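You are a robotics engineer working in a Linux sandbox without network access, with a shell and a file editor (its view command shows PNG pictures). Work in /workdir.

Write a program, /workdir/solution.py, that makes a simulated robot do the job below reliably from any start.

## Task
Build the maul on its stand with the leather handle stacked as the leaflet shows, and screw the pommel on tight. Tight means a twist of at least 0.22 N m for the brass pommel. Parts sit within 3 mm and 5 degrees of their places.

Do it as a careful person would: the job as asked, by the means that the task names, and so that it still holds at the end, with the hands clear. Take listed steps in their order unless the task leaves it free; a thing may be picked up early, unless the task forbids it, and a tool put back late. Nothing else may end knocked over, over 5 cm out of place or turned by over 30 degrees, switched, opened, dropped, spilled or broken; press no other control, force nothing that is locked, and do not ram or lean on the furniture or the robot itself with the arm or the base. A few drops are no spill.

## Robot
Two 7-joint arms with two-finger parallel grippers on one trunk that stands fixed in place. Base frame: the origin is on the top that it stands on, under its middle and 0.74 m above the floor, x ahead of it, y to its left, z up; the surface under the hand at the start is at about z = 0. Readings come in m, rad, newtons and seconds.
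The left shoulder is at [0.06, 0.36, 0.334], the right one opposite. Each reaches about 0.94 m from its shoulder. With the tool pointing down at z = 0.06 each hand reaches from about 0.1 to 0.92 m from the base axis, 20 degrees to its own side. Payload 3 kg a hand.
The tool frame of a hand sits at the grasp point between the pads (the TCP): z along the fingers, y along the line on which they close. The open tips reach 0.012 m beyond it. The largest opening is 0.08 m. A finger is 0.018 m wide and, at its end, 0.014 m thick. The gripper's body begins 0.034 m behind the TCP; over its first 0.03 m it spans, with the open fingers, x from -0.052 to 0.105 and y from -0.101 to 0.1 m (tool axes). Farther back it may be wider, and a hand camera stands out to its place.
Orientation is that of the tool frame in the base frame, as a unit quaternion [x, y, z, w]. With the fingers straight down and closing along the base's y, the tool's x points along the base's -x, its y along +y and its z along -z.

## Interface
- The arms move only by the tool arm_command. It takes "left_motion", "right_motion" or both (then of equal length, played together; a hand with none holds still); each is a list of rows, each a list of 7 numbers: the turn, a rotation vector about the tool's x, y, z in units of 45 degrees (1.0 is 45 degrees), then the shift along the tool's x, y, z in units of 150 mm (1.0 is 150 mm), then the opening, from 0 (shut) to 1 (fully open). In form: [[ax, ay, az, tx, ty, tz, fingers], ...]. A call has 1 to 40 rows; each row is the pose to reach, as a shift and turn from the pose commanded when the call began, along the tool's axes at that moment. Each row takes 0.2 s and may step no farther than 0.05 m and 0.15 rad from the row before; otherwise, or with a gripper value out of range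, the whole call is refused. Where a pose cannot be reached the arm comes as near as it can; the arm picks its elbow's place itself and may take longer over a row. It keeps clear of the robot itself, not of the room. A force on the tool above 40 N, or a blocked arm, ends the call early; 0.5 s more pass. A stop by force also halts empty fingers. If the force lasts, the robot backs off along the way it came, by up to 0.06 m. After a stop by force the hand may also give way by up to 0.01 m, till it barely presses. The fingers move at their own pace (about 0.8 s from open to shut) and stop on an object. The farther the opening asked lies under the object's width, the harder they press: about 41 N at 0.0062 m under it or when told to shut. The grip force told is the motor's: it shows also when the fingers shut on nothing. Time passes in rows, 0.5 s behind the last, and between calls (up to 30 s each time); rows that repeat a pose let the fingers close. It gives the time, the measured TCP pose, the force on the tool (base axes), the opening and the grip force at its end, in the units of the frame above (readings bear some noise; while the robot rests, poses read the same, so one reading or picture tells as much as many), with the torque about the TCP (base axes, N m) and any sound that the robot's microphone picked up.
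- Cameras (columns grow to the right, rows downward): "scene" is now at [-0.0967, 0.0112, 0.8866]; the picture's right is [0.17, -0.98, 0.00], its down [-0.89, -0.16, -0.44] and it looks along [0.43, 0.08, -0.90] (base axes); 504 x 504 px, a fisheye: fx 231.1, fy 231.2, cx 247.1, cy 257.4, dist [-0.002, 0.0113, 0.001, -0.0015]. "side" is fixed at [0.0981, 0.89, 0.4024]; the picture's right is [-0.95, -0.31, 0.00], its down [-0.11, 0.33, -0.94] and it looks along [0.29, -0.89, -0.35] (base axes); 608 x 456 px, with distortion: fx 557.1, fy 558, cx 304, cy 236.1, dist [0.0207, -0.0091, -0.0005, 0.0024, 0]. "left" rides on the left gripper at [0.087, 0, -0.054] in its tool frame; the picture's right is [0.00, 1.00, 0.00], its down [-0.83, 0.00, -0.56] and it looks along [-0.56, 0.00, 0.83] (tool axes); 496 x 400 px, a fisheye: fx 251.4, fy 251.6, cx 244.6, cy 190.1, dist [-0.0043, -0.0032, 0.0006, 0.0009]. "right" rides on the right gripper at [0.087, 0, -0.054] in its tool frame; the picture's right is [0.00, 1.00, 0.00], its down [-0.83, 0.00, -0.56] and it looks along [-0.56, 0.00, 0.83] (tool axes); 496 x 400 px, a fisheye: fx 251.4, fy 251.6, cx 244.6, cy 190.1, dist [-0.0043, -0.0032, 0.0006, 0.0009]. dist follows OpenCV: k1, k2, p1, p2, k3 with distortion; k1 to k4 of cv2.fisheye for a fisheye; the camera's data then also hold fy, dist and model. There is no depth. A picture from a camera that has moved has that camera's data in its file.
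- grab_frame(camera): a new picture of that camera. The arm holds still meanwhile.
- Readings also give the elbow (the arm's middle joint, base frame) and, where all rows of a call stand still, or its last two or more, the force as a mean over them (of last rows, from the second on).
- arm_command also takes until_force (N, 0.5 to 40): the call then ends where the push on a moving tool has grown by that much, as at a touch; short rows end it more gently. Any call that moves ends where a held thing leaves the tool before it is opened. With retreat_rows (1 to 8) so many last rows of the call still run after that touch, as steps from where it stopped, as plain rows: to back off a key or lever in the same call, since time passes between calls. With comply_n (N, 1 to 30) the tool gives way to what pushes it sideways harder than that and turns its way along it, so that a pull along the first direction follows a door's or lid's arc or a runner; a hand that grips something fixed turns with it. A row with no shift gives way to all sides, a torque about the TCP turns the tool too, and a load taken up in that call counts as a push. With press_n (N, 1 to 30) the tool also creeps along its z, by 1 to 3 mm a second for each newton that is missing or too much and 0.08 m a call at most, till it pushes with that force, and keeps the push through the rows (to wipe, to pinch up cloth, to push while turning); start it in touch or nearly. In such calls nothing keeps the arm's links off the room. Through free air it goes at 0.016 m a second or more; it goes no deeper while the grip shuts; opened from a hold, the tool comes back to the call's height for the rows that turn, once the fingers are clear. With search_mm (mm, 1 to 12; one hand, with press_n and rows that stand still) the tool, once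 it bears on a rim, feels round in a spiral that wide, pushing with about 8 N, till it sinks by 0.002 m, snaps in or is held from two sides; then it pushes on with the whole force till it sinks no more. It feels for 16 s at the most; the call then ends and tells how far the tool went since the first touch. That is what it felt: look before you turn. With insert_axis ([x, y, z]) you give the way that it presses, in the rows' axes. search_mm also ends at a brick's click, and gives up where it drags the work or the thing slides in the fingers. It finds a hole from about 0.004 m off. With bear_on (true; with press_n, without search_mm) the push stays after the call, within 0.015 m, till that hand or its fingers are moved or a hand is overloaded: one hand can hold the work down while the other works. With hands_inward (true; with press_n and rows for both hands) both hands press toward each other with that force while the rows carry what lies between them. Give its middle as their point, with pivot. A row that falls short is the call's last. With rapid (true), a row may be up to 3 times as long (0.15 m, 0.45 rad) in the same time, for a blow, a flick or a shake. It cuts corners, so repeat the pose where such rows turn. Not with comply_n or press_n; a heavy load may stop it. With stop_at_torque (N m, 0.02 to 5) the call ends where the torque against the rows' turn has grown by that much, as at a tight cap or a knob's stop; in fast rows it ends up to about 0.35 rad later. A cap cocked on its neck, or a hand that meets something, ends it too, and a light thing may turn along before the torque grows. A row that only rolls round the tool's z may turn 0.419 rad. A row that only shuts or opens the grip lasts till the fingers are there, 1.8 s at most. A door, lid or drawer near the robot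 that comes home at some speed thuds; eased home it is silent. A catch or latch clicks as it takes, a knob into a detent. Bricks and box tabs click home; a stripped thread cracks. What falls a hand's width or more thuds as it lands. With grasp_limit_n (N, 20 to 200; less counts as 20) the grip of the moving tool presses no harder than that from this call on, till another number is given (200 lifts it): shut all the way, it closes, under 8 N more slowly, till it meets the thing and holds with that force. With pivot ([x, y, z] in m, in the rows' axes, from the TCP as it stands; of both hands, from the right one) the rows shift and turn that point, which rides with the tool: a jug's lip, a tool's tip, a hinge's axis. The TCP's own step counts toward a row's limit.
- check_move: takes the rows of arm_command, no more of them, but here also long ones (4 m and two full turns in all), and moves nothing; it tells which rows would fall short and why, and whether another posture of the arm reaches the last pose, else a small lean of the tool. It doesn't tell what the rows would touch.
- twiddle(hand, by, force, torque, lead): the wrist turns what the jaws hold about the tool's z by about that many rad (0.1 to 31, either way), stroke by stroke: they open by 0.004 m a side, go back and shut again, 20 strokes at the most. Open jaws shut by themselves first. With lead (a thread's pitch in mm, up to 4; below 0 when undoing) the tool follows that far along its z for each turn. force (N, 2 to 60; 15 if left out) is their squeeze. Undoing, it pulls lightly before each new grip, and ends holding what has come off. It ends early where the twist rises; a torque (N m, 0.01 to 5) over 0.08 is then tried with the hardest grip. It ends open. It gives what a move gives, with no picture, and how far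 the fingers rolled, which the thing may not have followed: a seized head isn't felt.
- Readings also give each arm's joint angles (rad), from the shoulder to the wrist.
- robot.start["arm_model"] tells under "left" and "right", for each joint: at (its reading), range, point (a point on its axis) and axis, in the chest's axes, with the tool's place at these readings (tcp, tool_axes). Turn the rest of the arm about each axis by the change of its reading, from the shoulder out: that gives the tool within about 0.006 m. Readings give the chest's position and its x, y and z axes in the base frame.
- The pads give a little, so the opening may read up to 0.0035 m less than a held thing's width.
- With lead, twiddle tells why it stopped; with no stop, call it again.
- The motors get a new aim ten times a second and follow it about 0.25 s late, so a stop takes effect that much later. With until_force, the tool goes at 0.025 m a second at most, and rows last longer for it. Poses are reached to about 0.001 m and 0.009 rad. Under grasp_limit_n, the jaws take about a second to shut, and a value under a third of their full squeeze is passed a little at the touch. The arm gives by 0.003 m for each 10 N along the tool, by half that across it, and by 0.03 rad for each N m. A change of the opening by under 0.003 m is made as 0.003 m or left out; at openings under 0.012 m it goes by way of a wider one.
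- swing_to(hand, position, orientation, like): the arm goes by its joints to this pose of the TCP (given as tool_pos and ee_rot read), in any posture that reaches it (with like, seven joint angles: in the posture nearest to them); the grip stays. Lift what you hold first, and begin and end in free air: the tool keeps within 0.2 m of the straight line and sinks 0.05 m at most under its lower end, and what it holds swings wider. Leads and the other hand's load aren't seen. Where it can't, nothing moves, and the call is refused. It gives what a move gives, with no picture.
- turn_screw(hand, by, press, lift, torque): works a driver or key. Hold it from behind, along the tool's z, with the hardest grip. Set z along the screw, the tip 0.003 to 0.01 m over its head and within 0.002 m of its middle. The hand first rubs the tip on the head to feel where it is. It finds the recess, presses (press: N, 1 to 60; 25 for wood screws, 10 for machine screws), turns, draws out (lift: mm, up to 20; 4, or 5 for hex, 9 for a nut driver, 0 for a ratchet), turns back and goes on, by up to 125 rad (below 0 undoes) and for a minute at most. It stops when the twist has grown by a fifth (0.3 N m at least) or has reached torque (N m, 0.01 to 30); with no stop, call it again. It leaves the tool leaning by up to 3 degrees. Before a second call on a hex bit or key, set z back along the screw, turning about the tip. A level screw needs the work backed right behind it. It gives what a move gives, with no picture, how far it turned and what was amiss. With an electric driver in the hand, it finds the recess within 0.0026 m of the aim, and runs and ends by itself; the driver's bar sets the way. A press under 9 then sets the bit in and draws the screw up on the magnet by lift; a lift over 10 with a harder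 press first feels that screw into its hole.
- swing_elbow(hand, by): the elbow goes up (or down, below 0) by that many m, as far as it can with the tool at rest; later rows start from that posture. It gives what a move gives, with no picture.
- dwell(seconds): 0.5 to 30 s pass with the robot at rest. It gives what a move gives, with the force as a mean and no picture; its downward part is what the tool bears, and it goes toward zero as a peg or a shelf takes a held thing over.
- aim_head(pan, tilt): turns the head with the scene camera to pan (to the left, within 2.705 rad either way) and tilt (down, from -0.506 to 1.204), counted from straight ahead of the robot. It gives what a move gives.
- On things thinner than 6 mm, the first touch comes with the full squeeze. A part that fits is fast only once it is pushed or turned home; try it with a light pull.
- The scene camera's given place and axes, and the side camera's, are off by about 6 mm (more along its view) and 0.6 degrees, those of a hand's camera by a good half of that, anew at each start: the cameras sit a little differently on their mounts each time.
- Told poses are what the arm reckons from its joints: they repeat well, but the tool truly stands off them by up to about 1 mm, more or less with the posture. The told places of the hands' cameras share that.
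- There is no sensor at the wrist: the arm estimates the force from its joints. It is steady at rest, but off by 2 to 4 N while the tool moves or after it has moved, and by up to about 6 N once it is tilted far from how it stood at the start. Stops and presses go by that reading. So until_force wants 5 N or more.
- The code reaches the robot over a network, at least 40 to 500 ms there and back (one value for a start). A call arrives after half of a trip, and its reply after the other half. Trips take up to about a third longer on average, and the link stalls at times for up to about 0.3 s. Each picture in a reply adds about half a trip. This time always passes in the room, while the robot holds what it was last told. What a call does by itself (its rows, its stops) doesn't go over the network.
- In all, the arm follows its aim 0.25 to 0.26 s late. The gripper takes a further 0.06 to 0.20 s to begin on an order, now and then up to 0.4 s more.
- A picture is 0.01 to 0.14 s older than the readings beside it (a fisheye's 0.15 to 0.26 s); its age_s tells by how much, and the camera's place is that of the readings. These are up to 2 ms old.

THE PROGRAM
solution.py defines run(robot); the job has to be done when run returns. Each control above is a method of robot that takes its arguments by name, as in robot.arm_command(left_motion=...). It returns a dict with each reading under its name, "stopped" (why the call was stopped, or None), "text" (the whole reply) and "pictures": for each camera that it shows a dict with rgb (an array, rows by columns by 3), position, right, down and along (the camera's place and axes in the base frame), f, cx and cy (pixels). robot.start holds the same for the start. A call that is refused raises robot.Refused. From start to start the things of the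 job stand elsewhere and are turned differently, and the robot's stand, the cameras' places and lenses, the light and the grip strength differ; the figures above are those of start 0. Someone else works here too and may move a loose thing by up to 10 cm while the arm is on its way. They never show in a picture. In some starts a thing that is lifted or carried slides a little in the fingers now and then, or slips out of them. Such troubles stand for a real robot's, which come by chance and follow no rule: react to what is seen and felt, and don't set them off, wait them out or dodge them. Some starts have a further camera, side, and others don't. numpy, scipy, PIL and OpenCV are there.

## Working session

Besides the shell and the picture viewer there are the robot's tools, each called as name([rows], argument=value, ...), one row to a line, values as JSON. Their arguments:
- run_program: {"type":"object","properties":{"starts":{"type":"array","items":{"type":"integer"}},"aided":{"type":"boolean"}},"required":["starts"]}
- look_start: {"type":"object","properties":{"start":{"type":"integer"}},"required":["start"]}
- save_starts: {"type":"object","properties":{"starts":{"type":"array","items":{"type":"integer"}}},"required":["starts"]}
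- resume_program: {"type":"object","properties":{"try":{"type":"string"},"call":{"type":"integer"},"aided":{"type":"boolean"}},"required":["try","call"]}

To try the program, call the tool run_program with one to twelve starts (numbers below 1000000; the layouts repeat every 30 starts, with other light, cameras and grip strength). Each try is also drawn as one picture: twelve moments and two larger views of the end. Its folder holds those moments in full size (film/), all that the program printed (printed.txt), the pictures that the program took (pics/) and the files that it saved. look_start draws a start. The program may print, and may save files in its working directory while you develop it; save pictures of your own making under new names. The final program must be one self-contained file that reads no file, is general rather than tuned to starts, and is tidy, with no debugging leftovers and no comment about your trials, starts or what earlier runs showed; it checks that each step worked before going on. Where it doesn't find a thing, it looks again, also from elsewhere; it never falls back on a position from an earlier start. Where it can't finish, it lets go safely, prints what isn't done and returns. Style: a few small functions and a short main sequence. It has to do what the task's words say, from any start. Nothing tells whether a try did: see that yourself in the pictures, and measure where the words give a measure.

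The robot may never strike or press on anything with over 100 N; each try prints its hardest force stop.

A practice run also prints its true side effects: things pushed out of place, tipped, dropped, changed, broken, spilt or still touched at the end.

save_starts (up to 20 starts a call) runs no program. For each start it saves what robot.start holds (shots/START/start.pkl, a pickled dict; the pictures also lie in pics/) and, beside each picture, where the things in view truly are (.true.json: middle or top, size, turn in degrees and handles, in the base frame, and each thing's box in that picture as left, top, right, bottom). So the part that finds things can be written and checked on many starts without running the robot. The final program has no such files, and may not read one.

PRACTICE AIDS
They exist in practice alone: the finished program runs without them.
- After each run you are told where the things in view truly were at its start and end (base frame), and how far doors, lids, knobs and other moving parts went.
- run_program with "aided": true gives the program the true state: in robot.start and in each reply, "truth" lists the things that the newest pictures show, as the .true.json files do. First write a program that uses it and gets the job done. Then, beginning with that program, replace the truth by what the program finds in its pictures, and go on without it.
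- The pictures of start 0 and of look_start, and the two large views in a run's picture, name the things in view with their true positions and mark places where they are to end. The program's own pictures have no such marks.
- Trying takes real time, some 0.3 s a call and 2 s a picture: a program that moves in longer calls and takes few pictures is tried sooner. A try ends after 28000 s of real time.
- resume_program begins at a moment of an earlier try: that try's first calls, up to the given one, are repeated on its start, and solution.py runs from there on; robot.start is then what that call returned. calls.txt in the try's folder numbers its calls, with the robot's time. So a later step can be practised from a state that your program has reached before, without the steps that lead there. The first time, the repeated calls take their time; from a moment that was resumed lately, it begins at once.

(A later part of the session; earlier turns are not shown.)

```bash
cd /workdir && cat src/a_head.py src/b_view.py src/c_arm.py
```

```text
"""Build the maul on its stand as the leaflet shows, and screw the pommel on tight."""
from copy import copy
from dataclasses import dataclass, field, replace

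import cv2
import numpy as np
from scipy.optimize import least_squares
from scipy.sparse.csgraph import dijkstra
from scipy.spatial.transform import Rotation

UP = np.array([0.0, 0.0, 1.0])
RANDOM = np.random.default_rng(0)


class Trouble(Exception):
    """A step did not work out."""


def turn(axis, angle):
    """Rotation matrices about x, y or z (0, 1, 2)."""
    c, s = np.cos(angle), np.sin(angle)
    i, j = (axis + 1) % 3, (axis + 2) % 3
    R = np.zeros(np.shape(angle) + (3, 3))
    R[..., axis, axis], R[..., i, i], R[..., j, j], R[..., j, i], R[..., i, j] = 1, c, c, s, -s
    return R


def tool(yaw, lean=0.0):
    """Fingers down, the camera looking toward yaw; lean swings the fingers back under the camera."""
    return turn(2, yaw) @ turn(1, np.pi + np.asarray(lean))


def wrap(angle, period=2 * np.pi):
    return (angle + period / 2) % period - period / 2


def norm(v):
    return np.linalg.norm(v, axis=-1)


def unit(v):
    return v / (norm(v)[..., None] + 1e-12)


def apply(R, v):
    return np.einsum('...ij,...j->...i', R, v)


def balls(a, b, count, radius):
    """A row of balls (x, y, z, radius) from a to b."""
    return np.c_[np.linspace(a, b, count), np.full(count, radius)]


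# ---------------------------------------------------------------- pictures

class View:
    """A fisheye picture, with the balls (x, y, z, radius) that hide parts of the scene in it."""

    def __init__(self, picture, screens=np.zeros((0, 4))):
        self.picture, self.screens, self.p = picture, screens, np.array(picture['position'])
        self.R = Rotation.from_matrix(np.array([picture['right'], picture['down'], picture['along']]).T).as_matrix()
        self.fine = cv2.GaussianBlur(cv2.resize(picture['rgb'].astype(np.float32), None, fx=3, fy=3, interpolation=cv2.INTER_CUBIC), None, 1.8)

    def mounted(self, mount):
        """The same picture, its camera shifted and turned in the camera's own axes."""
        view = copy(self)
        view.p, view.R = self.p + self.R @ mount[:3], self.R @ Rotation.from_rotvec(mount[3:]).as_matrix()
        return view

    def project(self, points):
        c, d = self.picture, (points - self.p) @ self.R
        radius = np.hypot(d[..., 0], d[..., 1]) + 1e-12
        angle = np.arctan2(radius, d[..., 2])
        scale = angle * np.polyval([*c['dist'][::-1], 1], angle.clip(0, 1.4) ** 2) / radius
        return d[..., :2] * scale[..., None] * (c['f'], c['fy']) + (c['cx'], c['cy'])

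    def shows(self, points):
        """Whether points fall in the picture, clear of its dark corners, of the gripper's body and of the screens."""
        (u, v), (height, width, _) = np.moveaxis(self.project(points), -1, 0), self.picture['rgb'].shape
        seen = np.hypot(u - self.picture['cx'], v - self.picture['cy']) < 0.97 * self.picture['f']
        seen &= (abs(u - width / 2) < width / 2 - 3) & (v > 3) & (v < 0.85 * height)
        rays, ranges = unit(points - self.p), norm(points - self.p)
        for *centre, radius in self.screens:
            depth = rays @ (centre - self.p)
            seen &= (depth > ranges) | (norm(centre - self.p) ** 2 - depth ** 2 > radius ** 2)
        return seen

    def sample(self, pixels):
        """Colours at pixels."""
        flat = (3 * pixels + 1).astype(np.float32).reshape(-1, 2)
        grid = np.zeros((len(flat) // 512 + 1, 512, 2), np.float32)
        grid.reshape(-1, 2)[:len(flat)] = flat
        found = cv2.remap(self.fine, grid, None, cv2.INTER_LINEAR, borderMode=cv2.BORDER_REPLICATE)
        return found.reshape(-1, 3)[:len(flat)].reshape(*pixels.shape[:-1], 3)

    def colours(self, points):
        return self.sample(self.project(points))


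def plane(xs, ys, z):
    """A level grid of points, x along its rows."""
    return np.stack([*np.meshgrid(xs, ys, indexing='ij'), np.full((len(xs), len(ys)), z)], -1)


# ---------------------------------------------------------------- arms

UPPER, FORE, ELBOW, WRIST, HAND = 0.316, 0.384, 0.0825, 0.088, 0.207
LINKS = [(0, balls((0, -.07, 0), (0, .07, 0), 3, .062)),
         (1, balls((0, 0, .08), (0, 0, .24), 3, .065)),
         (3, np.r_[balls((0, -.055, 0), (0, .055, 0), 2, .06), balls((-ELBOW, 0, .07), (-ELBOW, 0, .17), 3, .06)]),
         (4, np.r_[balls((0, .07, -.15), (0, .075, 0), 4, .045), balls((0, 0, 0), (0, .03, 0), 2, .055)])]
GRIPPER = np.r_[balls((0, 0, -.24), (0, 0, -.125), 4, .05),
                balls((0, -.075, -.075), (0, .075, -.075), 5, .033),
                balls((0, -.085, -.052), (0, .085, -.052), 9, .02),
                [[.087, 0, -.056, .02], [.055, 0, -.07, .012], [-.04, 0, -.049, .016]]]
CAMERA, SIGHT = np.array([0.087, 0, -0.054]), np.array([-0.42, 0, 0.907])
YAWS = np.radians(np.arange(-180, 180, 15))
EASY = np.array([0.0, -0.1, 0.0, 2.1, 0.0, 1.1, 0.0])


def fingers(opening):
    """The two fingers as balls in the tool frame."""
    one = np.array([[-.004, .007, .005, .007], [.004, .007, .005, .007], [0, .011, -.007, .01], [0, .016, -.022, .012]])
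    one[:, 1] += opening / 2
    return np.r_[one, one * (1, -1, 1, 1)]


def placed(shape, p, R):
    """Balls given in the frame (p, R), in the base frame."""
    centres = p[..., None, :] + shape[:, :3] @ np.swapaxes(R, -1, -2)
    return np.concatenate([centres, np.broadcast_to(shape[:, 3:], centres.shape[:-1] + (1,))], -1)


def post_gap(body, posts):
    """Least distance from balls to upright cylinders (x, y, radius, top)."""
    posts = np.reshape(posts, (-1, 4))
    side = norm(body[..., None, :2] - posts[:, :2]) - posts[:, 2]
    over = body[..., None, 2] - posts[:, 3]
    gap = np.hypot(side.clip(0), over.clip(0)) + np.maximum(side, over).clip(None, 0) - body[..., None, 3]
    return gap.min((-1, -2), initial=1.0)


def ball_gap(a, b):
    return (norm(a[..., :, None, :3] - b[..., None, :, :3]) - a[..., :, None, 3] - b[..., None, :, 3]).min((-1, -2))


@dataclass
class Room:
    """The bench's edges (walls behind and to the right, a rack to the left) and the leaflet's foot."""
    far: float
    right: float
    left: float
    leaflet: np.ndarray
    leaflet_yaw: float

    def gap(self, body):
        x, y, z, r = np.moveaxis(body, -1, 0)
        deep, wide, _ = np.moveaxis((body[..., :3] - self.leaflet) @ turn(2, self.leaflet_yaw), -1, 0)
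        sheet = np.maximum(0.43 * z - 0.9 * deep, z - 0.285)
        sheet = np.hypot(sheet.clip(0), (abs(wide) - 0.215).clip(0))
        rack = np.hypot((self.left + 0.02 - y).clip(0), (self.far - 0.49 - x).clip(0))
        return (np.minimum.reduce([self.far - x, y - self.right, rack, sheet]) - r).min(-1)

    def hides(self, eye, points):
        """Whether the leaflet stands between an eye and the points."""
        eye, points = [(v - self.leaflet) @ turn(2, self.leaflet_yaw) for v in (eye, points)]
        near, far = eye @ (-0.9, 0, 0.43), points @ (-0.9, 0, 0.43)
        crossing = eye + (points - eye) * (near / (near - far))[..., None]
        return (near * far < 0) & (abs(crossing[..., 1]) < 0.215) & (crossing[..., 2] < 0.285)

    def grid(self, z, middle=(0, 0), reach=1.0):
        """Points over the bench at a height, within reach of a middle."""
        low, high = np.maximum(np.subtract(middle, reach), (0, self.right)), np.minimum(np.add(middle, reach), (self.far, self.left))
        return plane(np.arange(low[0], high[0], CELL), np.arange(low[1], high[1], CELL), z)


class Arm:
    """One arm: its readings, its kinematics and its moves."""

    def __init__(self, shop, side):
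        model = shop.readings['arm_model'][side]
        self.shop, self.side = shop, side
        self.shoulder = np.add(model['point'][0], shop.readings['chest position'])
        self.limits = np.array(model['range']).T
        self.sign = np.where(np.arange(7) % 2, 1.0, np.sign(model['axis'][0][2]))
        self.opening, self.load, self.mount = 0.08, np.zeros((0, 4)), np.zeros(6)
        self.home = np.array([self.shoulder[0] + 0.37, 0.9 * self.shoulder[1], 0.42])
        postures = self.postures(self.home, tool(0.0, 0.3)).reshape(-1, 7)
        self.rest = postures[np.nanargmin(norm(postures - EASY))]

    p = property(lambda self: np.array(self.read('tool_pos')))
    R = property(lambda self: Rotation.from_quat(self.read('ee_rot')).as_matrix())
    q = property(lambda self: np.array(self.read('joint angles')))
    other = property(lambda self: self.shop.left if self.side == 'right' else self.shop.right)

    def read(self, name):
        return self.shop.readings[f'{self.side}_{name}']

    def frames(self, q):
        """Place and axes of each link; the last is the tool."""
        steps = [(0, 0, 0), (0, 0, 0), (0, 0, UPPER), (ELBOW, 0, 0), (-ELBOW, 0, FORE), (0, 0, 0), (-WRIST, 0, HAND)]
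        p, R, out = self.shoulder, np.eye(3), []
        for k, step in enumerate(steps):
            p, R = p + R @ np.array(step, float), R @ turn(1 if k % 2 else 2, q[..., k] * self.sign[k])
            out.append((np.broadcast_to(p, R.shape[:-1]), R))
        return out

    def body(self, q, hand=None):
        frames = self.frames(q)
        hand = np.r_[fingers(self.opening), self.load] if hand is None else hand
        shapes = LINKS + [(6, np.r_[GRIPPER, hand])]
        return np.concatenate([placed(shape, *frames[k]) for k, shape in shapes], -2)

    def postures(self, p, R):
        """Joint angles for each tool pose, over a sweep of the last joint; NaN where there are none."""
        u7 = np.linspace(*self.limits[:, 6], 48) * self.sign[6]
        R6 = R[..., None, :, :] @ turn(2, -u7)
        v = apply(np.swapaxes(R6, -1, -2), (p - self.shoulder)[..., None, :]) - (-WRIST, 0, HAND)
        a, b = np.hypot(UPPER, ELBOW), np.hypot(FORE, ELBOW)
        with np.errstate(invalid='ignore'):
            u4 = np.arccos((norm(v) ** 2 - a * a - b * b) / (2 * a * b)) + np.arcsin(ELBOW / a) + np.arcsin(ELBOW / b)
            v4 = turn(1, -u4) @ np.array([ELBOW, 0, UPPER]) + (-ELBOW, 0, FORE)
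            bend = np.arccos(v4[..., 2] / np.hypot(v[..., 0], v[..., 2]))
        out = []
        for wrist in (1, -1):
            u6 = wrap(wrist * bend - np.arctan2(v[..., 0], v[..., 2]) - 1.3) + 1.3
            w = apply(turn(1, u6), v)
            u5 = wrap(np.arctan2(0, v4[..., 0]) - np.arctan2(w[..., 1], w[..., 0]))
            M = R6 @ turn(1, -u6) @ turn(2, -u5) @ turn(1, -u4)
            for s in (1, -1):
                u1, u3 = np.arctan2(s * M[..., 1, 2], s * M[..., 0, 2]), np.arctan2(s * M[..., 2, 1], -s * M[..., 2, 0])
                u2 = s * np.arccos(M[..., 2, 2].clip(-1, 1))
                out.append(np.stack([u1, u2, u3, u4, u5, u6, u7 + 0 * u1], -1) * self.sign)
        q = np.concatenate(out, -2)
        q[~((self.slack(q) > 0.04) & (abs(q[..., 4]) < 2.2) & (q[..., 3] > 0.55))] = np.nan
        return q

    def slack(self, q):
        return np.minimum(q - self.limits[0], self.limits[1] - q).min(-1)

    def clearance(self, q, posts, other, hand=None):
        """Room to spare (m) from the furniture, the robot itself and the given things."""
        body = self.body(q, hand)
        trunk = [(*arm.shoulder[:2], r, top) for arm in (self, self.other) for r, top in ((.08, .14), (.068, .34))]
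        return np.minimum.reduce([
            self.shop.room.gap(body[..., 3:, :]) - 0.012,
            (body[..., 2] - body[..., 3]).min(-1),
            post_gap(body[..., 6:, :], trunk + [(-.04, 0, .05, 1.0)]) - 0.015,
            ball_gap(body[..., :6, :], body[..., 11:, :]) - 0.015,
            ball_gap(body[..., 3:, :], self.other.body(other)) - 0.02,
            post_gap(body[..., 6:, :], posts) - 0.004])

    def choose(self, p, R, shifts=(), posts=None, hand=None, cost=0.0):
        """Rank tool poses by how well the arm holds them, also when shifted: (cost, index, posture)."""
        posts = self.shop.posts() if posts is None else posts
        q = np.array([self.postures(p + shift, R) for shift in [0.0, *shifts]])
        index, sweep = np.nonzero(~np.isnan(q).any((0, -1)))
        q = q[:, index, sweep]
        cost = (np.broadcast_to(cost, len(R))[index] + (q[0] - EASY) ** 2 @ (.1, .1, .25, .05, .25, .1, .06)
                + 6 * (0.3 - self.slack(q).min(0)).clip(0) + 0.1 * abs(q[0] - self.q).max(-1)
                + 10 * (abs(q - q[0]).max((0, -1)) - 0.5).clip(0))
        ranked, order = [], np.argsort(cost)
        for batch in np.array_split(order, len(order) // 150 + 1):
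            if len(batch) == 0 or len(ranked) > 20 and cost[batch[0]] > sorted(c for c, _, _ in ranked)[10]:
                break
            spare = self.clearance(q[:, batch], posts, self.other.rest, hand).min(0)
            ranked += [(cost[k] + 60 * max(0.02 - s, 0), index[k], q[0, k]) for k, s in zip(batch, spare) if s > 0]
        return sorted(ranked, key=lambda choice: choice[0])

    def passable(self, a, b, posts):
        """Whether the straight swing between two postures is clear and stays near the tool's line."""
        path = np.linspace(a, b, int(abs(a - b).max() / 0.03) + 3)
        tcp = self.frames(path)[-1][0]
        if norm(tcp - np.linspace(tcp[0], tcp[-1], len(tcp))).max() > 0.15:
            return False
        spare = self.clearance(path, posts, self.other.q)
        away = np.minimum(norm(tcp - tcp[0]), norm(tcp - tcp[-1]))
        wanted = np.minimum(min(spare[0], spare[-1], 0.003) - 0.002 + 0.15 * away, 0.006 + 0.05 * away.clip(0, 0.1))
        return (spare >= wanted).all() and tcp[:, 2].min() > min(tcp[0, 2], tcp[-1, 2]) - 0.03

    def route(self, goal):
        """Postures to swing through to the goal, by a lazily checked road map."""
        start, posts = self.q, self.shop.posts()
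        if self.passable(start, goal, posts):
            return [goal]
        mix = RANDOM.random((400, 2))
        nodes = start + mix[:, :1] * (goal - start)
        nodes += mix[:, 1:] ** 2 * (self.rest - nodes) + RANDOM.normal(0, 0.25, nodes.shape) * RANDOM.random((400, 1))
        nodes = nodes[self.slack(nodes) > 0.05]
        nodes = np.r_[[start, goal], nodes[self.clearance(nodes, posts, self.other.q) > 0.015][:120]]
        length, clear = norm(nodes[:, None] - nodes) + 0.5, set()
        for _ in range(300):
            before = dijkstra(length, indices=1, return_predecessors=True)[1]
            path = [0]
            while before[path[-1]] >= 0:
                path.append(before[path[-1]])
            if path[-1] != 1:
                break
            for a, b in zip(path, path[1:]):
                if (a, b) not in clear and not self.passable(nodes[a], nodes[b], posts):
                    length[a, b] = length[b, a] = 0
                    break
                clear.add((a, b))
            else:
                return nodes[path[1:]]
        raise Trouble(f'no free way for the {self.side} arm')

    def swing(self, goal):
        if abs(self.q - goal).max() < 0.02:
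            return
        for q in self.route(goal):
            p, R = self.frames(q)[-1]
            self.shop.call('swing_to', hand=self.side, position=p.tolist(), like=q.tolist(),
                           orientation=Rotation.from_matrix(R).as_quat().tolist())
            if abs(self.q - q).max() > 0.3:
                raise Trouble(f'the {self.side} arm stopped on its way')

    def take_up(self, choices):
        """Swing to the first of the ranked choices that can be reached; gives its index."""
        self.other.swing(self.other.rest)
        for _, index, q in choices[:1] + choices[3:30:9]:
            try:
                self.swing(q)
                return index
            except Trouble as trouble:
                print(trouble)
        raise Trouble(f'the {self.side} arm cannot get there')

    def go(self, p, R, shifts=()):
        """Bring the tool to the best of the given poses."""
        R = np.reshape(R, (-1, 3, 3))
        return self.take_up(self.choose(np.broadcast_to(p, (len(R), 3)), R, shifts))

    def move(self, p=None, R=None, step=0.025, opening=None, **options):
        """Straight to a pose nearby; gives False if the call was stopped on the way."""
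        self.opening = self.opening if opening is None else opening
        shift = np.zeros(3) if p is None else self.R.T @ (p - self.p)
        spin = np.zeros(3) if R is None else Rotation.from_matrix(self.R.T @ R).as_rotvec()
        count = int(np.clip(np.ceil(max(norm(shift) / step, norm(spin) / 0.12)), 1, 39))
        parts = [*np.arange(1, count + 1) / count, 1.0]
        rows = [np.r_[k * spin / (np.pi / 4), k * shift / 0.15, self.opening / 0.08].tolist() for k in parts]
        return not self.shop.call('arm_command', **{f'{self.side}_motion': rows}, **options)['stopped']

    def grip(self, opening, **options):
        """Open or shut the fingers; gives the opening they come to."""
        self.opening = opening
        self.shop.call('arm_command', **{f'{self.side}_motion': [[0.0] * 6 + [opening / 0.08]]}, **options)
        return self.read('width')

    def look(self):
        return View(self.shop.robot.grab_frame(camera=self.side)['pictures'][self.side]).mounted(self.mount)

    def look_at(self, point, distance, yaws=YAWS, leans=(0.25, 0.45, 0.65)):
        """Bring the camera to that distance from a point, and take a picture."""
        R = tool(*np.meshgrid(yaws, leans)).reshape(-1, 3, 3)
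        self.take_up(self.choose(point - R @ (CAMERA + distance * SIGHT), R))
        return self.look()
```

```bash
cd /workdir && cat src/d_room.py src/e_fit.py src/f_find.py
```

```text
def hue(rgb):
    """Red over green and blue over green, in logs: the same in light and shade."""
    log = np.log(rgb.clip(0) + 4)
    return log[..., ::2] - log[..., 1:2]


def mat_colour(rgb):
    """The colour of the bench's green mat among the given colours."""
    rgb = rgb.reshape(-1, 3)
    greenness = -hue(rgb).max(-1) - 0.5 * hue(rgb).sum(-1)
    return np.median(rgb[greenness > np.percentile(greenness, 92) - 0.12], 0)


def find_room(view):
    """The bench's edges and the leaflet's foot, from the head's picture."""
    grid = plane(np.arange(0.0, 0.95, 0.004), np.arange(-0.95, 0.95, 0.004), 0.0)
    rgb = view.colours(grid)
    green = mat_colour(rgb[:175, 100:-100])
    tint = hue(rgb) - hue(green)
    mat = cv2.morphologyEx((norm(tint) < 0.13).astype(np.uint8), cv2.MORPH_OPEN, np.ones((5, 5)))
    xs, ys = grid[mat.sum(1) > 30, 0, 0], grid[0, mat.sum(0) > 20, 1]
    if len(xs) < 100 or len(ys) < 200:
        raise Trouble('the bench is not in view')
    paper = ((rgb[..., 2] > 1.3 * green[2]) & (tint[..., 0] > 0.13) & (tint[..., 1] > -0.12)).astype(np.float32) - mat
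    best = (-1.0,)
    for yaw in np.radians(np.arange(-24, 25, 2)):
        spun = (grid - (0.5, 0, 0)) @ turn(2, -yaw) + (0.5, 0, 0)
        cells = ((spun - grid[0, 0]) / 0.004)[..., 1::-1].astype(np.float32)
        strip = cv2.blur(cv2.remap(paper, cells, None, cv2.INTER_LINEAR), (105, 3))
        foot = (np.roll(strip, -2, 0) - np.roll(strip, 2, 0)) * (abs(grid[..., 0] - 0.5) < 0.16) * (abs(grid[..., 1]) < 0.4)
        best = max(best, (foot.max(), yaw, *spun.reshape(-1, 3)[foot.argmax()]))
    return Room(xs.max(), ys.min(), ys.max(), np.array(best[2:]), best[1])


# ---------------------------------------------------------------- fitting shapes to pictures

def circle(angles):
    return np.stack([np.cos(angles), np.sin(angles), 0 * angles], -1)


def outline(shape, eye):
    """Points and directions of the edges that an eye sees on prisms (radius, bottom, top, sides) along z."""
    points, along = [], []
    for radius, bottom, top, sides in shape:
        count = 48 if radius > 0.01 else 24
        angles = (np.arange(count) + 0.5) * 2 * np.pi / count
        facing = angles - wrap(angles, 2 * np.pi / sides) if sides else angles
        rim = circle(angles) * (radius / np.cos(angles - facing))[:, None]
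        front = ((eye - rim) * circle(facing)).sum(-1) > 0
        for z, open_to_view in {bottom: eye[2] < bottom, top: eye[2] > top}.items():
            seen = front & (top > bottom) | open_to_view
            points.append(rim[seen] + z * UP)
            along.append(circle(facing[seen] + np.pi / 2))
        if not sides and norm(eye[:2]) > radius:
            grazing = np.arctan2(eye[1], eye[0]) + np.array([-1, 1]) * np.arccos(radius / norm(eye[:2]))
            heights = np.arange(bottom + 0.002, top - 0.001, 0.004)
            points.append((radius * circle(grazing) + heights[:, None, None] * UP).reshape(-1, 3))
            along.append(np.tile(UP, (2 * len(heights), 1)))
    points, along = np.concatenate(points), np.concatenate(along)
    ray, seen = eye - points, np.ones(len(points), bool)
    nearest = -(points[:, :2] * ray[:, :2]).sum(-1) / (norm(ray[:, :2]) ** 2 + 1e-12)
    for radius, bottom, top, _ in shape:
        enter, leave = np.sort(([[bottom], [top]] - points[:, 2]) / (ray[:, 2] + 1e-12), 0).clip(0, 1)
        passing = points[:, :2] + nearest.clip(enter, leave)[:, None] * ray[:, :2]
        seen &= (leave - enter < 1e-4) | (norm(passing) > radius - 3e-4)
    return points[seen], along[seen]


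def contour(view, shape, p, R):
    """The shape's visible edge points in its own frame, and the edges' normals in the picture."""
    points, along = outline(shape, R.T @ (view.p - p))
    seen = view.shows(p + points @ R.T)
    points, along = points[seen], along[seen]
    tangent = unit(view.project(p + (points + 1e-4 * along) @ R.T) - view.project(p + points @ R.T))
    return points, tangent[:, ::-1] * (1, -1)


def contrast(view, pixels, normals):
    """How strongly the colour changes across an edge, from 0 toward 1."""
    a, b = view.sample(pixels + 0.8 * normals), view.sample(pixels - 0.8 * normals)
    step = norm(a - b) / np.sqrt(norm(a + b) + 60)
    return step / (step + 1.2)


def matches(view, shape, p, R, reach):
    """For each edge point: its normal, where the picture's edge lies along that, and how much it counts."""
    points, normals = contour(view, shape, p, R)
    pixels, offsets = view.project(p + points @ R.T), np.linspace(-reach, reach, 21)
    strength = contrast(view, pixels[:, None] + offsets[:, None] * normals[:, None], normals[:, None])
    before, middle, after = strength[:, :-2], strength[:, 1:-1], strength[:, 2:]
    merit = middle * (middle > before) * (middle >= after) * (1 - 0.5 * (offsets[1:-1] / reach) ** 2)
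    best = np.arange(len(points)), merit.argmax(1)
    between = 0.5 * (after - before)[best] / (2 * middle - after - before)[best].clip(1e-6)
    offset = offsets[1:-1][best[1]] + between.clip(-0.5, 0.5) * reach / 10
    return points, normals, (pixels * normals).sum(-1) + offset, merit[best]


def misses(view, found, p, R):
    points, normals, targets, _ = found
    return (view.project(p + points @ R.T) * normals).sum(-1) - targets


def adjust(model, shape, spread, reaches=(4, 3, 2, 1.5, 1.5)):
    """Numbers x, each about as large as its spread, that lay the shape on the edges; model(x) gives views, p and R."""
    x = np.zeros(len(spread))
    for reach in reaches:
        views, p, R = model(x * spread)
        found = [matches(view, shape, p, R, reach) for view in views]
        merit = np.concatenate([f[3] for f in found])

        def errors(x):
            views, p, R = model(x * spread)
            return np.concatenate([misses(view, f, p, R) for view, f in zip(views, found)])
        error, dx = errors(x), np.zeros(len(x))
        slope = np.array([errors(x + 0.01 * e) - error if s else 0 * error for e, s in zip(np.eye(len(x)), spread)]) * 100
        for _ in range(6):
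            weight = merit / (1 + ((error + dx @ slope) / (0.3 * reach)) ** 2) * 2 / reach
            dx = -np.linalg.solve((slope * weight) @ slope.T + np.eye(len(x)), slope @ (weight * error) + x)
        x = x + dx
    return x * spread


def moved(p, R, x):
    """A pose shifted and turned along the base's axes."""
    return p + x[:3], Rotation.from_rotvec(x[3:6]).as_matrix() @ R


def support(views, shape, p, R, shifts=np.zeros((1, 3))):
    """Mean contrast along the shape's edges, for each shift of it."""
    total, count = np.zeros(len(shifts)), 5
    for view in views:
        points, normals = contour(view, shape, p, R)
        total += contrast(view, view.project(p + points @ R.T + shifts[:, None]), normals).sum(-1)
        count += len(points)
    return total / count


# ---------------------------------------------------------------- finding things

def ring(height):
    return [(0.0165, 0.0, height, 0), (0.0055, height, height, 0)]


# Colours against the mat's: hue and brightness, then their spreads.
COLOURS = {'mat': (0, 0, 0, .07, .07, .6), 'wood': (.33, -.16, .4, .045, .045, .5), 'blue': (-.08, .24, -.2, .08, .07, .5),
           'natural': (.46, -.2, .55, .04, .045, .45), 'tan': (.75, -.37, .1, .1, .16, .45), 'red': (1.2, .02, .2, .15, .08, .4),
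           'turquoise': (-.66, .11, .08, .15, .06, .4), 'brass': (.41, -.62, .35, .06, .12, .6), 'black': (.24, .1, -.8, .07, .07, .25),
           'steel': (.18, .14, .45, .05, .04, .4), 'white': (.21, .045, .72, .04, .04, .3)}
# Each kind's colour and its prisms; one without height is the outline of a hole.
KINDS = {'stand': ('steel', [(0.0425, 0.025, 0.025, 0), (0.0225, 0.025, 0.025, 6)]),
         'rod': ('brass', [(0.022, 0.0, 0.009, 6), (0.005, 0.009, 0.207, 0)]),
         'head': ('white', [(0.0275, 0.0, 0.069, 0), (0.0055, 0.07, 0.07, 0)]),
         'bolster': ('brass', [(0.021, 0.0, 0.0075, 0), (0.0055, 0.011, 0.011, 0)]),
         'pommel': ('brass', [(0.018, 0.0, 0.016, 0)]),
         'washer': ('steel', ring(0.003)),
         **{f'{colour} disc': (colour, ring(0.0118)) for colour in ('black', 'tan', 'natural')},
         **{f'{colour} spacer': (colour, ring(0.005)) for colour in ('turquoise', 'red')}}
BOARD, PEG, CELL = 0.009, 0.017, 0.002


@dataclass(eq=False)
class Thing:
    """Something on the bench: the middle of its underside, its axes and how well it was seen."""
    kind: str
    p: np.ndarray
    R: np.ndarray = field(default_factory=lambda: np.eye(3))
    score: float = 0.0

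    colour = property(lambda self: KINDS[self.kind][0])
    shape = property(lambda self: KINDS[self.kind][1])
    radius = property(lambda self: self.shape[0][0])
    height = property(lambda self: self.shape[-1][2])
    axis = property(lambda self: self.R[:, 2])
    tilt = property(lambda self: np.arccos(self.R[2, 2].clip(-1, 1)))
    top = property(lambda self: self.p + self.height * self.axis)

    def balls(self):
        return np.concatenate([balls(self.p + low * self.axis, self.p + high * self.axis, 2 + int((high - low) / 0.015), radius)
                               for radius, low, high, _ in self.shape])

    def posts(self):
        x, y, z, radius = self.balls().T
        return np.c_[x, y, radius, z + radius * np.sin(self.tilt)]


def colour_gaps(view, rgb):
    """How far colours in a picture lie from each named one."""
    table = np.array(list(COLOURS.values()), np.float32)
    features = np.concatenate([hue(rgb) - hue(view.mat), np.log((rgb.max(-1, keepdims=True) + 4).clip(1) / (view.mat[1] + 4))], -1)
    return sum(((features[..., k, None] - table[:, k]) / table[:, 3 + k]) ** 2 for k in range(3))


def colour_of(view, thing):
    """The name of the colour on a thing's top."""
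    points = thing.top + 0.65 * thing.radius * circle(np.arange(40)) @ thing.R.T
    gaps = colour_gaps(view, np.median(view.colours(points), 0))
    return list(COLOURS)[gaps.argmin()]


def colour_maps(views, room, grid):
    """For each colour, the share of the views that show it at the grid's points; and where any view sees."""
    votes, weights = np.zeros(grid.shape[:2] + (len(COLOURS),), np.float32), np.zeros(grid.shape[:2], np.float32)
    for view in views:
        seen = (unit(view.p - grid)[..., 2] > 0.5) & ~room.hides(view.p, grid)
        seen[seen] = view.shows(grid[seen])
        gaps = colour_gaps(view, view.colours(grid[seen]))
        weight = (view.p[2] / norm(view.p - grid[seen])) ** 4
        votes[seen, gaps.argmin(-1)] += weight * (gaps.min(-1) < 16)
        weights[seen] += weight
    return dict(zip(COLOURS, np.moveaxis(votes, -1, 0) / (weights + 1e-6))), weights > 0


def spots(share, grid, inner, outer, least):
    """Places where a ring of these radii is filled and its surroundings are not: (score, point), the best first."""
    cells = np.arange(-30, 31) * CELL
    radius = np.hypot(*np.meshgrid(cells, cells))
    inside, around = (inner <= radius) & (radius < outer), (outer + 0.005 < radius) & (radius < outer + 0.013)
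    score = cv2.filter2D(share, -1, inside / inside.sum() - 1.5 * around / around.sum(), borderType=cv2.BORDER_CONSTANT)
    peaks = (score > least) & (score == cv2.dilate(score, (radius < 1.6 * outer).astype(np.uint8)))
    return sorted(zip(score[peaks], grid[peaks]), key=lambda spot: -spot[0])


def shifts(reach, step):
    offsets = np.arange(-reach, reach + 1e-6, step)
    return plane(offsets, offsets, 0.0).reshape(-1, 3)


def refine(views, thing, spread, reaches=(4, 3, 2, 1.5)):
    """The thing, its pose adjusted to the pictures' edges within the given spreads of shift and turn."""
    x = adjust(lambda x: (views, *moved(thing.p, thing.R, x)), thing.shape, np.array(spread), reaches)
    p, R = moved(thing.p, thing.R, x)
    return replace(thing, p=p, R=R, score=support(views, thing.shape, p, R)[0])


def best_shift(views, thing, reach, step):
    offsets = shifts(reach, step)
    scores = support(views, thing.shape, thing.p, thing.R, offsets)
    return replace(thing, p=thing.p + offsets[scores.argmax()], score=scores.max())


def best(things):
    return max(things, key=lambda thing: thing.score)


def fit_rod(views, foot):
    """The rod whose brass foot was seen near a point, standing or lying."""
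    guesses = [Thing('rod', np.r_[foot[:2], z], turn(2, yaw)) for z in (0.0, BOARD) for yaw in np.radians([0, 20, 40])]
    guesses = [best_shift(views, guess, 0.012, 0.002) for guess in guesses]
    middle = np.r_[foot[:2], 0.023]
    for tilt in np.radians([95, 103, 111]):
        lying = [Thing('rod', middle - 0.0045 * R[:, 2], R) for R in turn(2, np.radians(np.arange(0, 360, 3))) @ turn(1, tilt)]
        lying.sort(key=lambda rod: -support(views, rod.shape[1:], rod.p, rod.R, np.linspace(-0.009, 0.009, 13)[:, None] * rod.R[:, 1]).max())
        guesses += [best_shift(views, rod, 0.012, 0.002) for rod in lying[:2]]
    guesses.sort(key=lambda rod: -rod.score)
    return best(refine(views, rod, [.004, .004, .002, .05, .05, .2]) for rod in guesses[:4])


def fit_stand(views, middle):
    stand = best(best_shift(views, Thing('stand', np.r_[middle[:2], 0.0], turn(2, yaw)), 0.009, 0.0015) for yaw in np.radians(np.arange(0, 60, 10)))
    return refine(views, stand, [.004, .004, 0, 0, 0, .1])


def fit_part(views, kind, middle):
    """A round part seen near a point: flat on the mat, a board or a peg, or leaning on an edge."""
    part = Thing(kind, middle)
    step = norm(views[0].p - middle) / 170

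    def guess(R, lift):
        centre = views[0].p + (middle - views[0].p) * (views[0].p[2] - lift - part.height / 2) / (views[0].p[2] - middle[2])
        return best_shift(views, replace(part, p=centre - part.height / 2 * R[:, 2], R=R), 6 * step, step)
    flat = best(refine(views, guess(np.eye(3), z), [.002, .002, .001, .01, .01, 0]) for z in (0.0, BOARD, PEG))
    leaning = [guess(turn(2, yaw) @ turn(1, tilt), part.radius * np.sin(tilt)) for yaw in YAWS[::3] for tilt in (0.28, 0.5)]
    leaning = best(refine(views, guess, [.003, .003, .003, .15, .15, 0]) for guess in sorted(leaning, key=lambda guess: -guess.score)[:4])
    return leaning if leaning.tilt > 0.14 and leaning.score > flat.score + 0.01 else flat


def fit(views, kind, point):
    """The thing of that kind which the pictures show near a point."""
    views = sorted((view for view in views if view.shows(point[None])[0]), key=lambda view: norm(view.p - point))[:3]
    if not views:
        return Thing(kind, point)
    return fit_rod(views, point) if kind == 'rod' else fit_stand(views, point) if kind == 'stand' else fit_part(views, kind, point)


def sightings(views, room, colour, middle=(0, 0), reach=1.0):
    """Points where the pictures show a patch of a part's colour and size."""
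    z, inner, outer, least = {'white': (0.066, 0.006, 0.026, 0.35), 'brass': (0.015, 0.0, 0.018, 0.12),
                              'blue': (0.018, 0.04, 0.055, 0.25)}.get(colour, (0.015, 0.006, 0.016, 0.3))
    grid = room.grid(z, middle, reach)
    return spots(colour_maps(views, room, grid)[0][colour], grid, inner, outer, least)
```

```bash
cd /workdir && cat aid.py data.py cal.py rec.py dev.py mont.py
```

```text
from dev import *
from rec import Rec
class Shop:
    def __init__(s,robot):
        s.robot=robot; s.readings=dict(robot.start)
        try: s.room=find_room(View(robot.start['pictures']['scene']))
        except Exception: s.room=None
        s.things=[]
    def setup(s,start=None):
        if start is not None:
            st=geo.start(start); s.room=find_room(View(st['pictures']['scene'])); s.readings={**st,**s.readings}
        s.left=Arm(s,'left'); s.right=Arm(s,'right')
    def posts(s,but=None): return [(*t['centre'][:2],t['size'][1]/2*(1.35 if 'stand' in t['name'] else 1),t['foot_top_z'][1]) for t in s.things if t is not but]
    def call(s,name,**kw):
        try: r=getattr(s.robot,name)(**kw)
        except s.robot.Refused as e: raise Trouble(str(e))
        s.readings.update(r); s.last=r; return r
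def truth(S,name,near):
    S.robot.grab_frame(camera='scene')
    c=[t for t in S.robot.things if name in t['name']]
    return min(c,key=lambda t:norm(np.array(t['centre'][:2])-near[:2])) if c else None
def pick(S,t,leans=(0,15,30,42),arms=None,depth=None):
    Y,Ln=[v.ravel() for v in np.meshgrid(YAWS,np.radians(leans))]; Rs=tool(Y,Ln)
    bottom,top=t['foot_top_z']; floor=0.009 if bottom>0.004 else 0
    low=0.012*np.cos(Ln)+0.009*np.sin(Ln)
    z=np.maximum(floor+0.002+low,(top-0.008) if top>0.05 else (top+bottom)/2) if depth is None else top-depth+0*low
    c=np.array(t['centre'][:2]); 
    p=np.c_[np.tile(c,(len(Y),1)),z]
    back=(z-(top+bottom)/2).clip(0,0.01)*np.tan(Ln)*0.5
    p[:,:2]-= -np.c_[np.cos(Y),np.sin(Y)]*back[:,None]*0
    op=min(0.08,t['size'][0]+0.016) if 'rod' not in t['name'] else 0.04
    arms=arms or [S.left if c[1]>0 else S.right]
    ch=[(a.choose(p+0.05*UP,Rs,shifts=[-0.05*UP],posts=S.posts(t),hand=fingers(op),cost=1.5*Ln**2),a) for a in arms]
    ch,a=min([x for x in ch if x[0]],key=lambda x:x[0][0][0])
    a.grip(0.08)
    i=a.take_up(ch); a.look(); a.move(p[i]+0.02*UP,Rs[i],opening=op); a.move(p[i],Rs[i],step=0.01)
    w=a.grip(0.0); off=a.R.T@(np.r_[c,bottom]-a.p); off[1]=0
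    S.things.remove(t); a.move(a.p+0.06*UP); 
    a.load=np.array([[*(off-a.R[2]*-0.0),t['size'][1]/2]])
    print(t['name'],a.side,'lean',np.degrees(Ln[i]).round(),'w',w,'off',off)
    a.look()
    return a,Ln[i],off,Y[i]
def over(S,a,lean,off,point,yaws=YAWS,down=0.04):
    Rs=tool(yaws,lean+0*yaws); p=point-Rs@off
    hand=fingers(0.05)
    i=a.take_up(a.choose(p+0.04*UP,Rs,shifts=[-0.04*UP],hand=hand,posts=[q for q in S.posts() if norm(np.array(q[:2])-point[:2])>0.02]))
    a.move(p[i],Rs[i]); return p[i],Rs[i]
from dev import *
def recs(run): 
    out=[]
    for f in sorted(glob.glob(f'/workdir/runs/{run}/rec/*.pkl')):
        d=pickle.load(open(f,'rb')); d['k']=int(f[-7:-4]); out.append(d)
    return out
def toolpose(d): return np.array(d['read'][d['side']+'_tool_pos']),Rotation.from_quat(d['read'][d['side']+'_ee_rot']).as_matrix()
def view(d,mount=np.zeros(6)):
    p,R=toolpose(d); v=View(d['pic'],placed(fingers(d['read'][d['side']+'_width']),p,R)).mounted(mount)
    g=plane(np.arange(0,0.7,0.01),np.arange(-0.55,0.6,0.01),0).reshape(-1,3); v.mat=mat_colour(v.colours(g[v.shows(g)])); return v
def roomof(run): return find_room(View(geo.start(num(run)%30)['pictures']['scene']))
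def things(s): return json.load(open(sorted(glob.glob(f'/workdir/shots/{s%30}/pics/*scene*.true.json'))[0]))['things']
RUNS=[os.path.basename(r) for r in sorted(glob.glob('/workdir/runs/01[01]_*'))]
def num(run): return int(run.split('start')[1])
def crop(v,shape,p,R,size=60,k=5,label=''):
    pts,n=contour(v,shape,p,R); uv=v.project(p+pts@R.T); 
    if len(uv): c=(uv.min(0)+uv.max(0))/2; size=max(np.ptp(uv,axis=0).max()*0.65,20)
    else: c=v.project(p); size=40
    k=150/size; M=np.array([[-k,0,150+k*c[0]],[0,-k,150+k*c[1]]])
    im=cv2.warpAffine(v.picture['rgb'],M,(300,300),flags=cv2.INTER_CUBIC)
    for u in uv: cv2.circle(im,tuple(((M@[*u,1])*16).astype(int).tolist()),14,(255,0,255),-1,cv2.LINE_AA,4)
    for i,l in enumerate(label.split('\n')): cv2.putText(im,l,(3,13+14*i),0,0.42,(255,255,0),1)
    return im
def sheet(ims,cols=6,name='m'):
    ims=list(ims)
    while len(ims)%cols: ims.append(ims[0]*0)
    geo.save(name,np.vstack([np.hstack(ims[i:i+cols]) for i in range(0,len(ims),cols)]))
from data import *
def standviews(run,side):
    st=[t for t in things(num(run)) if 'stand' in t['name']][0]; c=np.r_[st['centre'][:2],0.025]
    return [d for d in recs(run) if d['side']==side and d['tag'].endswith('look_at') and abs(norm(np.array(d['pic']['position'])-c)-0.18)<0.01],st
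def calib(V,st,r=0.0425,ap=0.0225,z=0.025):
    S=[(r,z,z,0),(ap,z,z,6)]; p0,R0=np.r_[st['centre'][:2],0],turn(2,np.radians(st['yaw']))
    model=lambda x:([v.mounted(x[6:]) for v in V],*moved(p0,R0,x))
    x=adjust(model,S,np.array([.004,.004,.001,0,0,.05]+[.003]*3+[.006]*3),(9,7,5,3,2,1.5,1.5))
    Vs,p,R=model(x); out=[]
    for sh in S:
        e=[];w=[]
        for v in Vs:
            f=matches(v,[sh],p,R,1.5); m=misses(v,f,p,R); pts=f[0]; 
            rad=unit(pts*[1,1,0]); scale=((v.project(p+(pts+1e-3*rad)@R.T)-v.project(p+pts@R.T))*f[1]).sum(-1)
            e+=list(-m/scale); w+=list(m)
        out+=[np.median(e),np.median(np.abs(w))]
    return x,np.array(out)
if __name__=='__main__':
  M={}
  for run in RUNS:
    for side in('right','left'):
        D,st=standviews(run,side); t=time.time(); V=[view(d) for d in D]; x,o=calib(V,st); M[run,side]=x[6:]
        print(run,side[0],len(V),'stand',(x[:3]*1e3).round(1),np.degrees(x[5]).round(1),'mount',(x[6:9]*1e3).round(1),np.degrees(x[9:]).round(2),'dr,mad',o.round(2),'%.1fs'%(time.time()-t))
  pickle.dump(M,open('mounts.pkl','wb'))
import time,sys,os,pickle
import numpy as np
class Rec:
    """dev wrapper: limits calls and real time, logs calls, stores pictures with readings and truth"""
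    def __init__(s, robot, calls=600, seconds=900):
        s._r, s._n, s._t0, s._t = robot, calls, time.time(), time.time()+seconds
        s.start, s.Refused, s.last, s._k = robot.start, robot.Refused, dict(robot.start), 0
        s.things=robot.start.get('truth',[])
        s._log=open('log.txt','w'); os.makedirs('rec',exist_ok=True)
    def note(s,*a): print(*a,file=s._log,flush=True)
    def __getattr__(s, name):
        def f(**kw):
            s._n -= 1; s._k+=1
            if s._n < 0 or time.time() > s._t: raise SystemExit('guard')
            fr=sys._getframe(1); names=[]
            while fr and fr.f_code.co_name!='run': names.append(fr.f_code.co_name); fr=fr.f_back
            tag='<'.join(n for n in names if n not in('call','<listcomp>','<lambda>','<genexpr>'))
            t=time.time()
            try: r=getattr(s._r, name)(**kw)
            except s.Refused as e:
                s.note(s._k,name,tag,'REFUSED',e); s._k-=1; raise
            s.last.update({k:v for k,v in r.items() if k!='pictures'})
            if 'truth' in r: s.things=r['truth']
            side=kw.get('hand') or kw.get('camera') or ('left' if 'left_motion' in kw else 'right')
            if name=='grab_frame':
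                pickle.dump(dict(pic=r['pictures'][side],tag=tag,side=side,read={k:v for k,v in s.last.items() if k not in('pictures','text')}),open('rec/%03d.pkl'%s._k,'wb'))
                s.note(s._k,'PIC',side,tag)
            else:
                ex=[l for l in r['text'].split('\n') if not l.startswith(('left_','right_','chest','head pan','time:','left joints','right joints'))]
                g=lambda k:r.get(side+'_'+k)
                s.note(s._k,'t=%s'%r.get('time'),'real %.0f'%(time.time()-s._t0),name,side,tag,g('tool_pos'),'w',g('width'),'F',g('contact_force'),{k:v for k,v in kw.items() if 'motion' not in k and k not in('hand','position','like','orientation')} or '',' | '.join(ex)[:400])
            return r
        return f
import glob,time,sys,os,pickle,json
for _f in sorted(glob.glob('/workdir/src/[a-y]_*.py')): exec(compile(open(_f).read(),_f,'exec'))
import geo
np.set_printoptions(precision=4,suppress=True,linewidth=200)
import cv2,glob,numpy as np,sys,pickle
# mont.py rundirs(comma) cols scale [slice | idx list | tag substring]
f=[]
for r in sys.argv[1].split(','): f+=sorted(glob.glob(f'/workdir/runs/*{r}/rec/*.pkl'))
cols=int(sys.argv[2]); k=float(sys.argv[3])
if len(sys.argv)>4:
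    a=sys.argv[4]
    if ':' in a: f=f[slice(*[int(x) if x else None for x in a.split(':')])]
    elif a[0].isdigit(): f=[x for x in f if int(x.split('/')[-1][:-4]) in map(int,a.split(','))]
    else: f=[x for x in f if a in pickle.load(open(x,'rb'))['tag']]
ims=[]
for x in f:
    d=pickle.load(open(x,'rb')); i=d['pic']['rgb'][...,::-1]
    if d['side'] in('left','right'): i=i[::-1,::-1]
    i=cv2.resize(i,(int(496*k),int(400*k)),interpolation=cv2.INTER_CUBIC if k>1 else cv2.INTER_AREA)
    cv2.putText(i,x.split('/')[-3][9:]+'/'+x.split('/')[-1][:-4]+d['side'][0]+' '+d['tag'][5:40],(4,14),0,0.45,(0,255,255),1); ims.append(i)
while len(ims)%cols: ims.append(ims[0]*0)
cv2.imwrite('/workdir/v/m.png',np.vstack([np.hstack(ims[i:i+cols]) for i in range(0,len(ims),cols)]))
```

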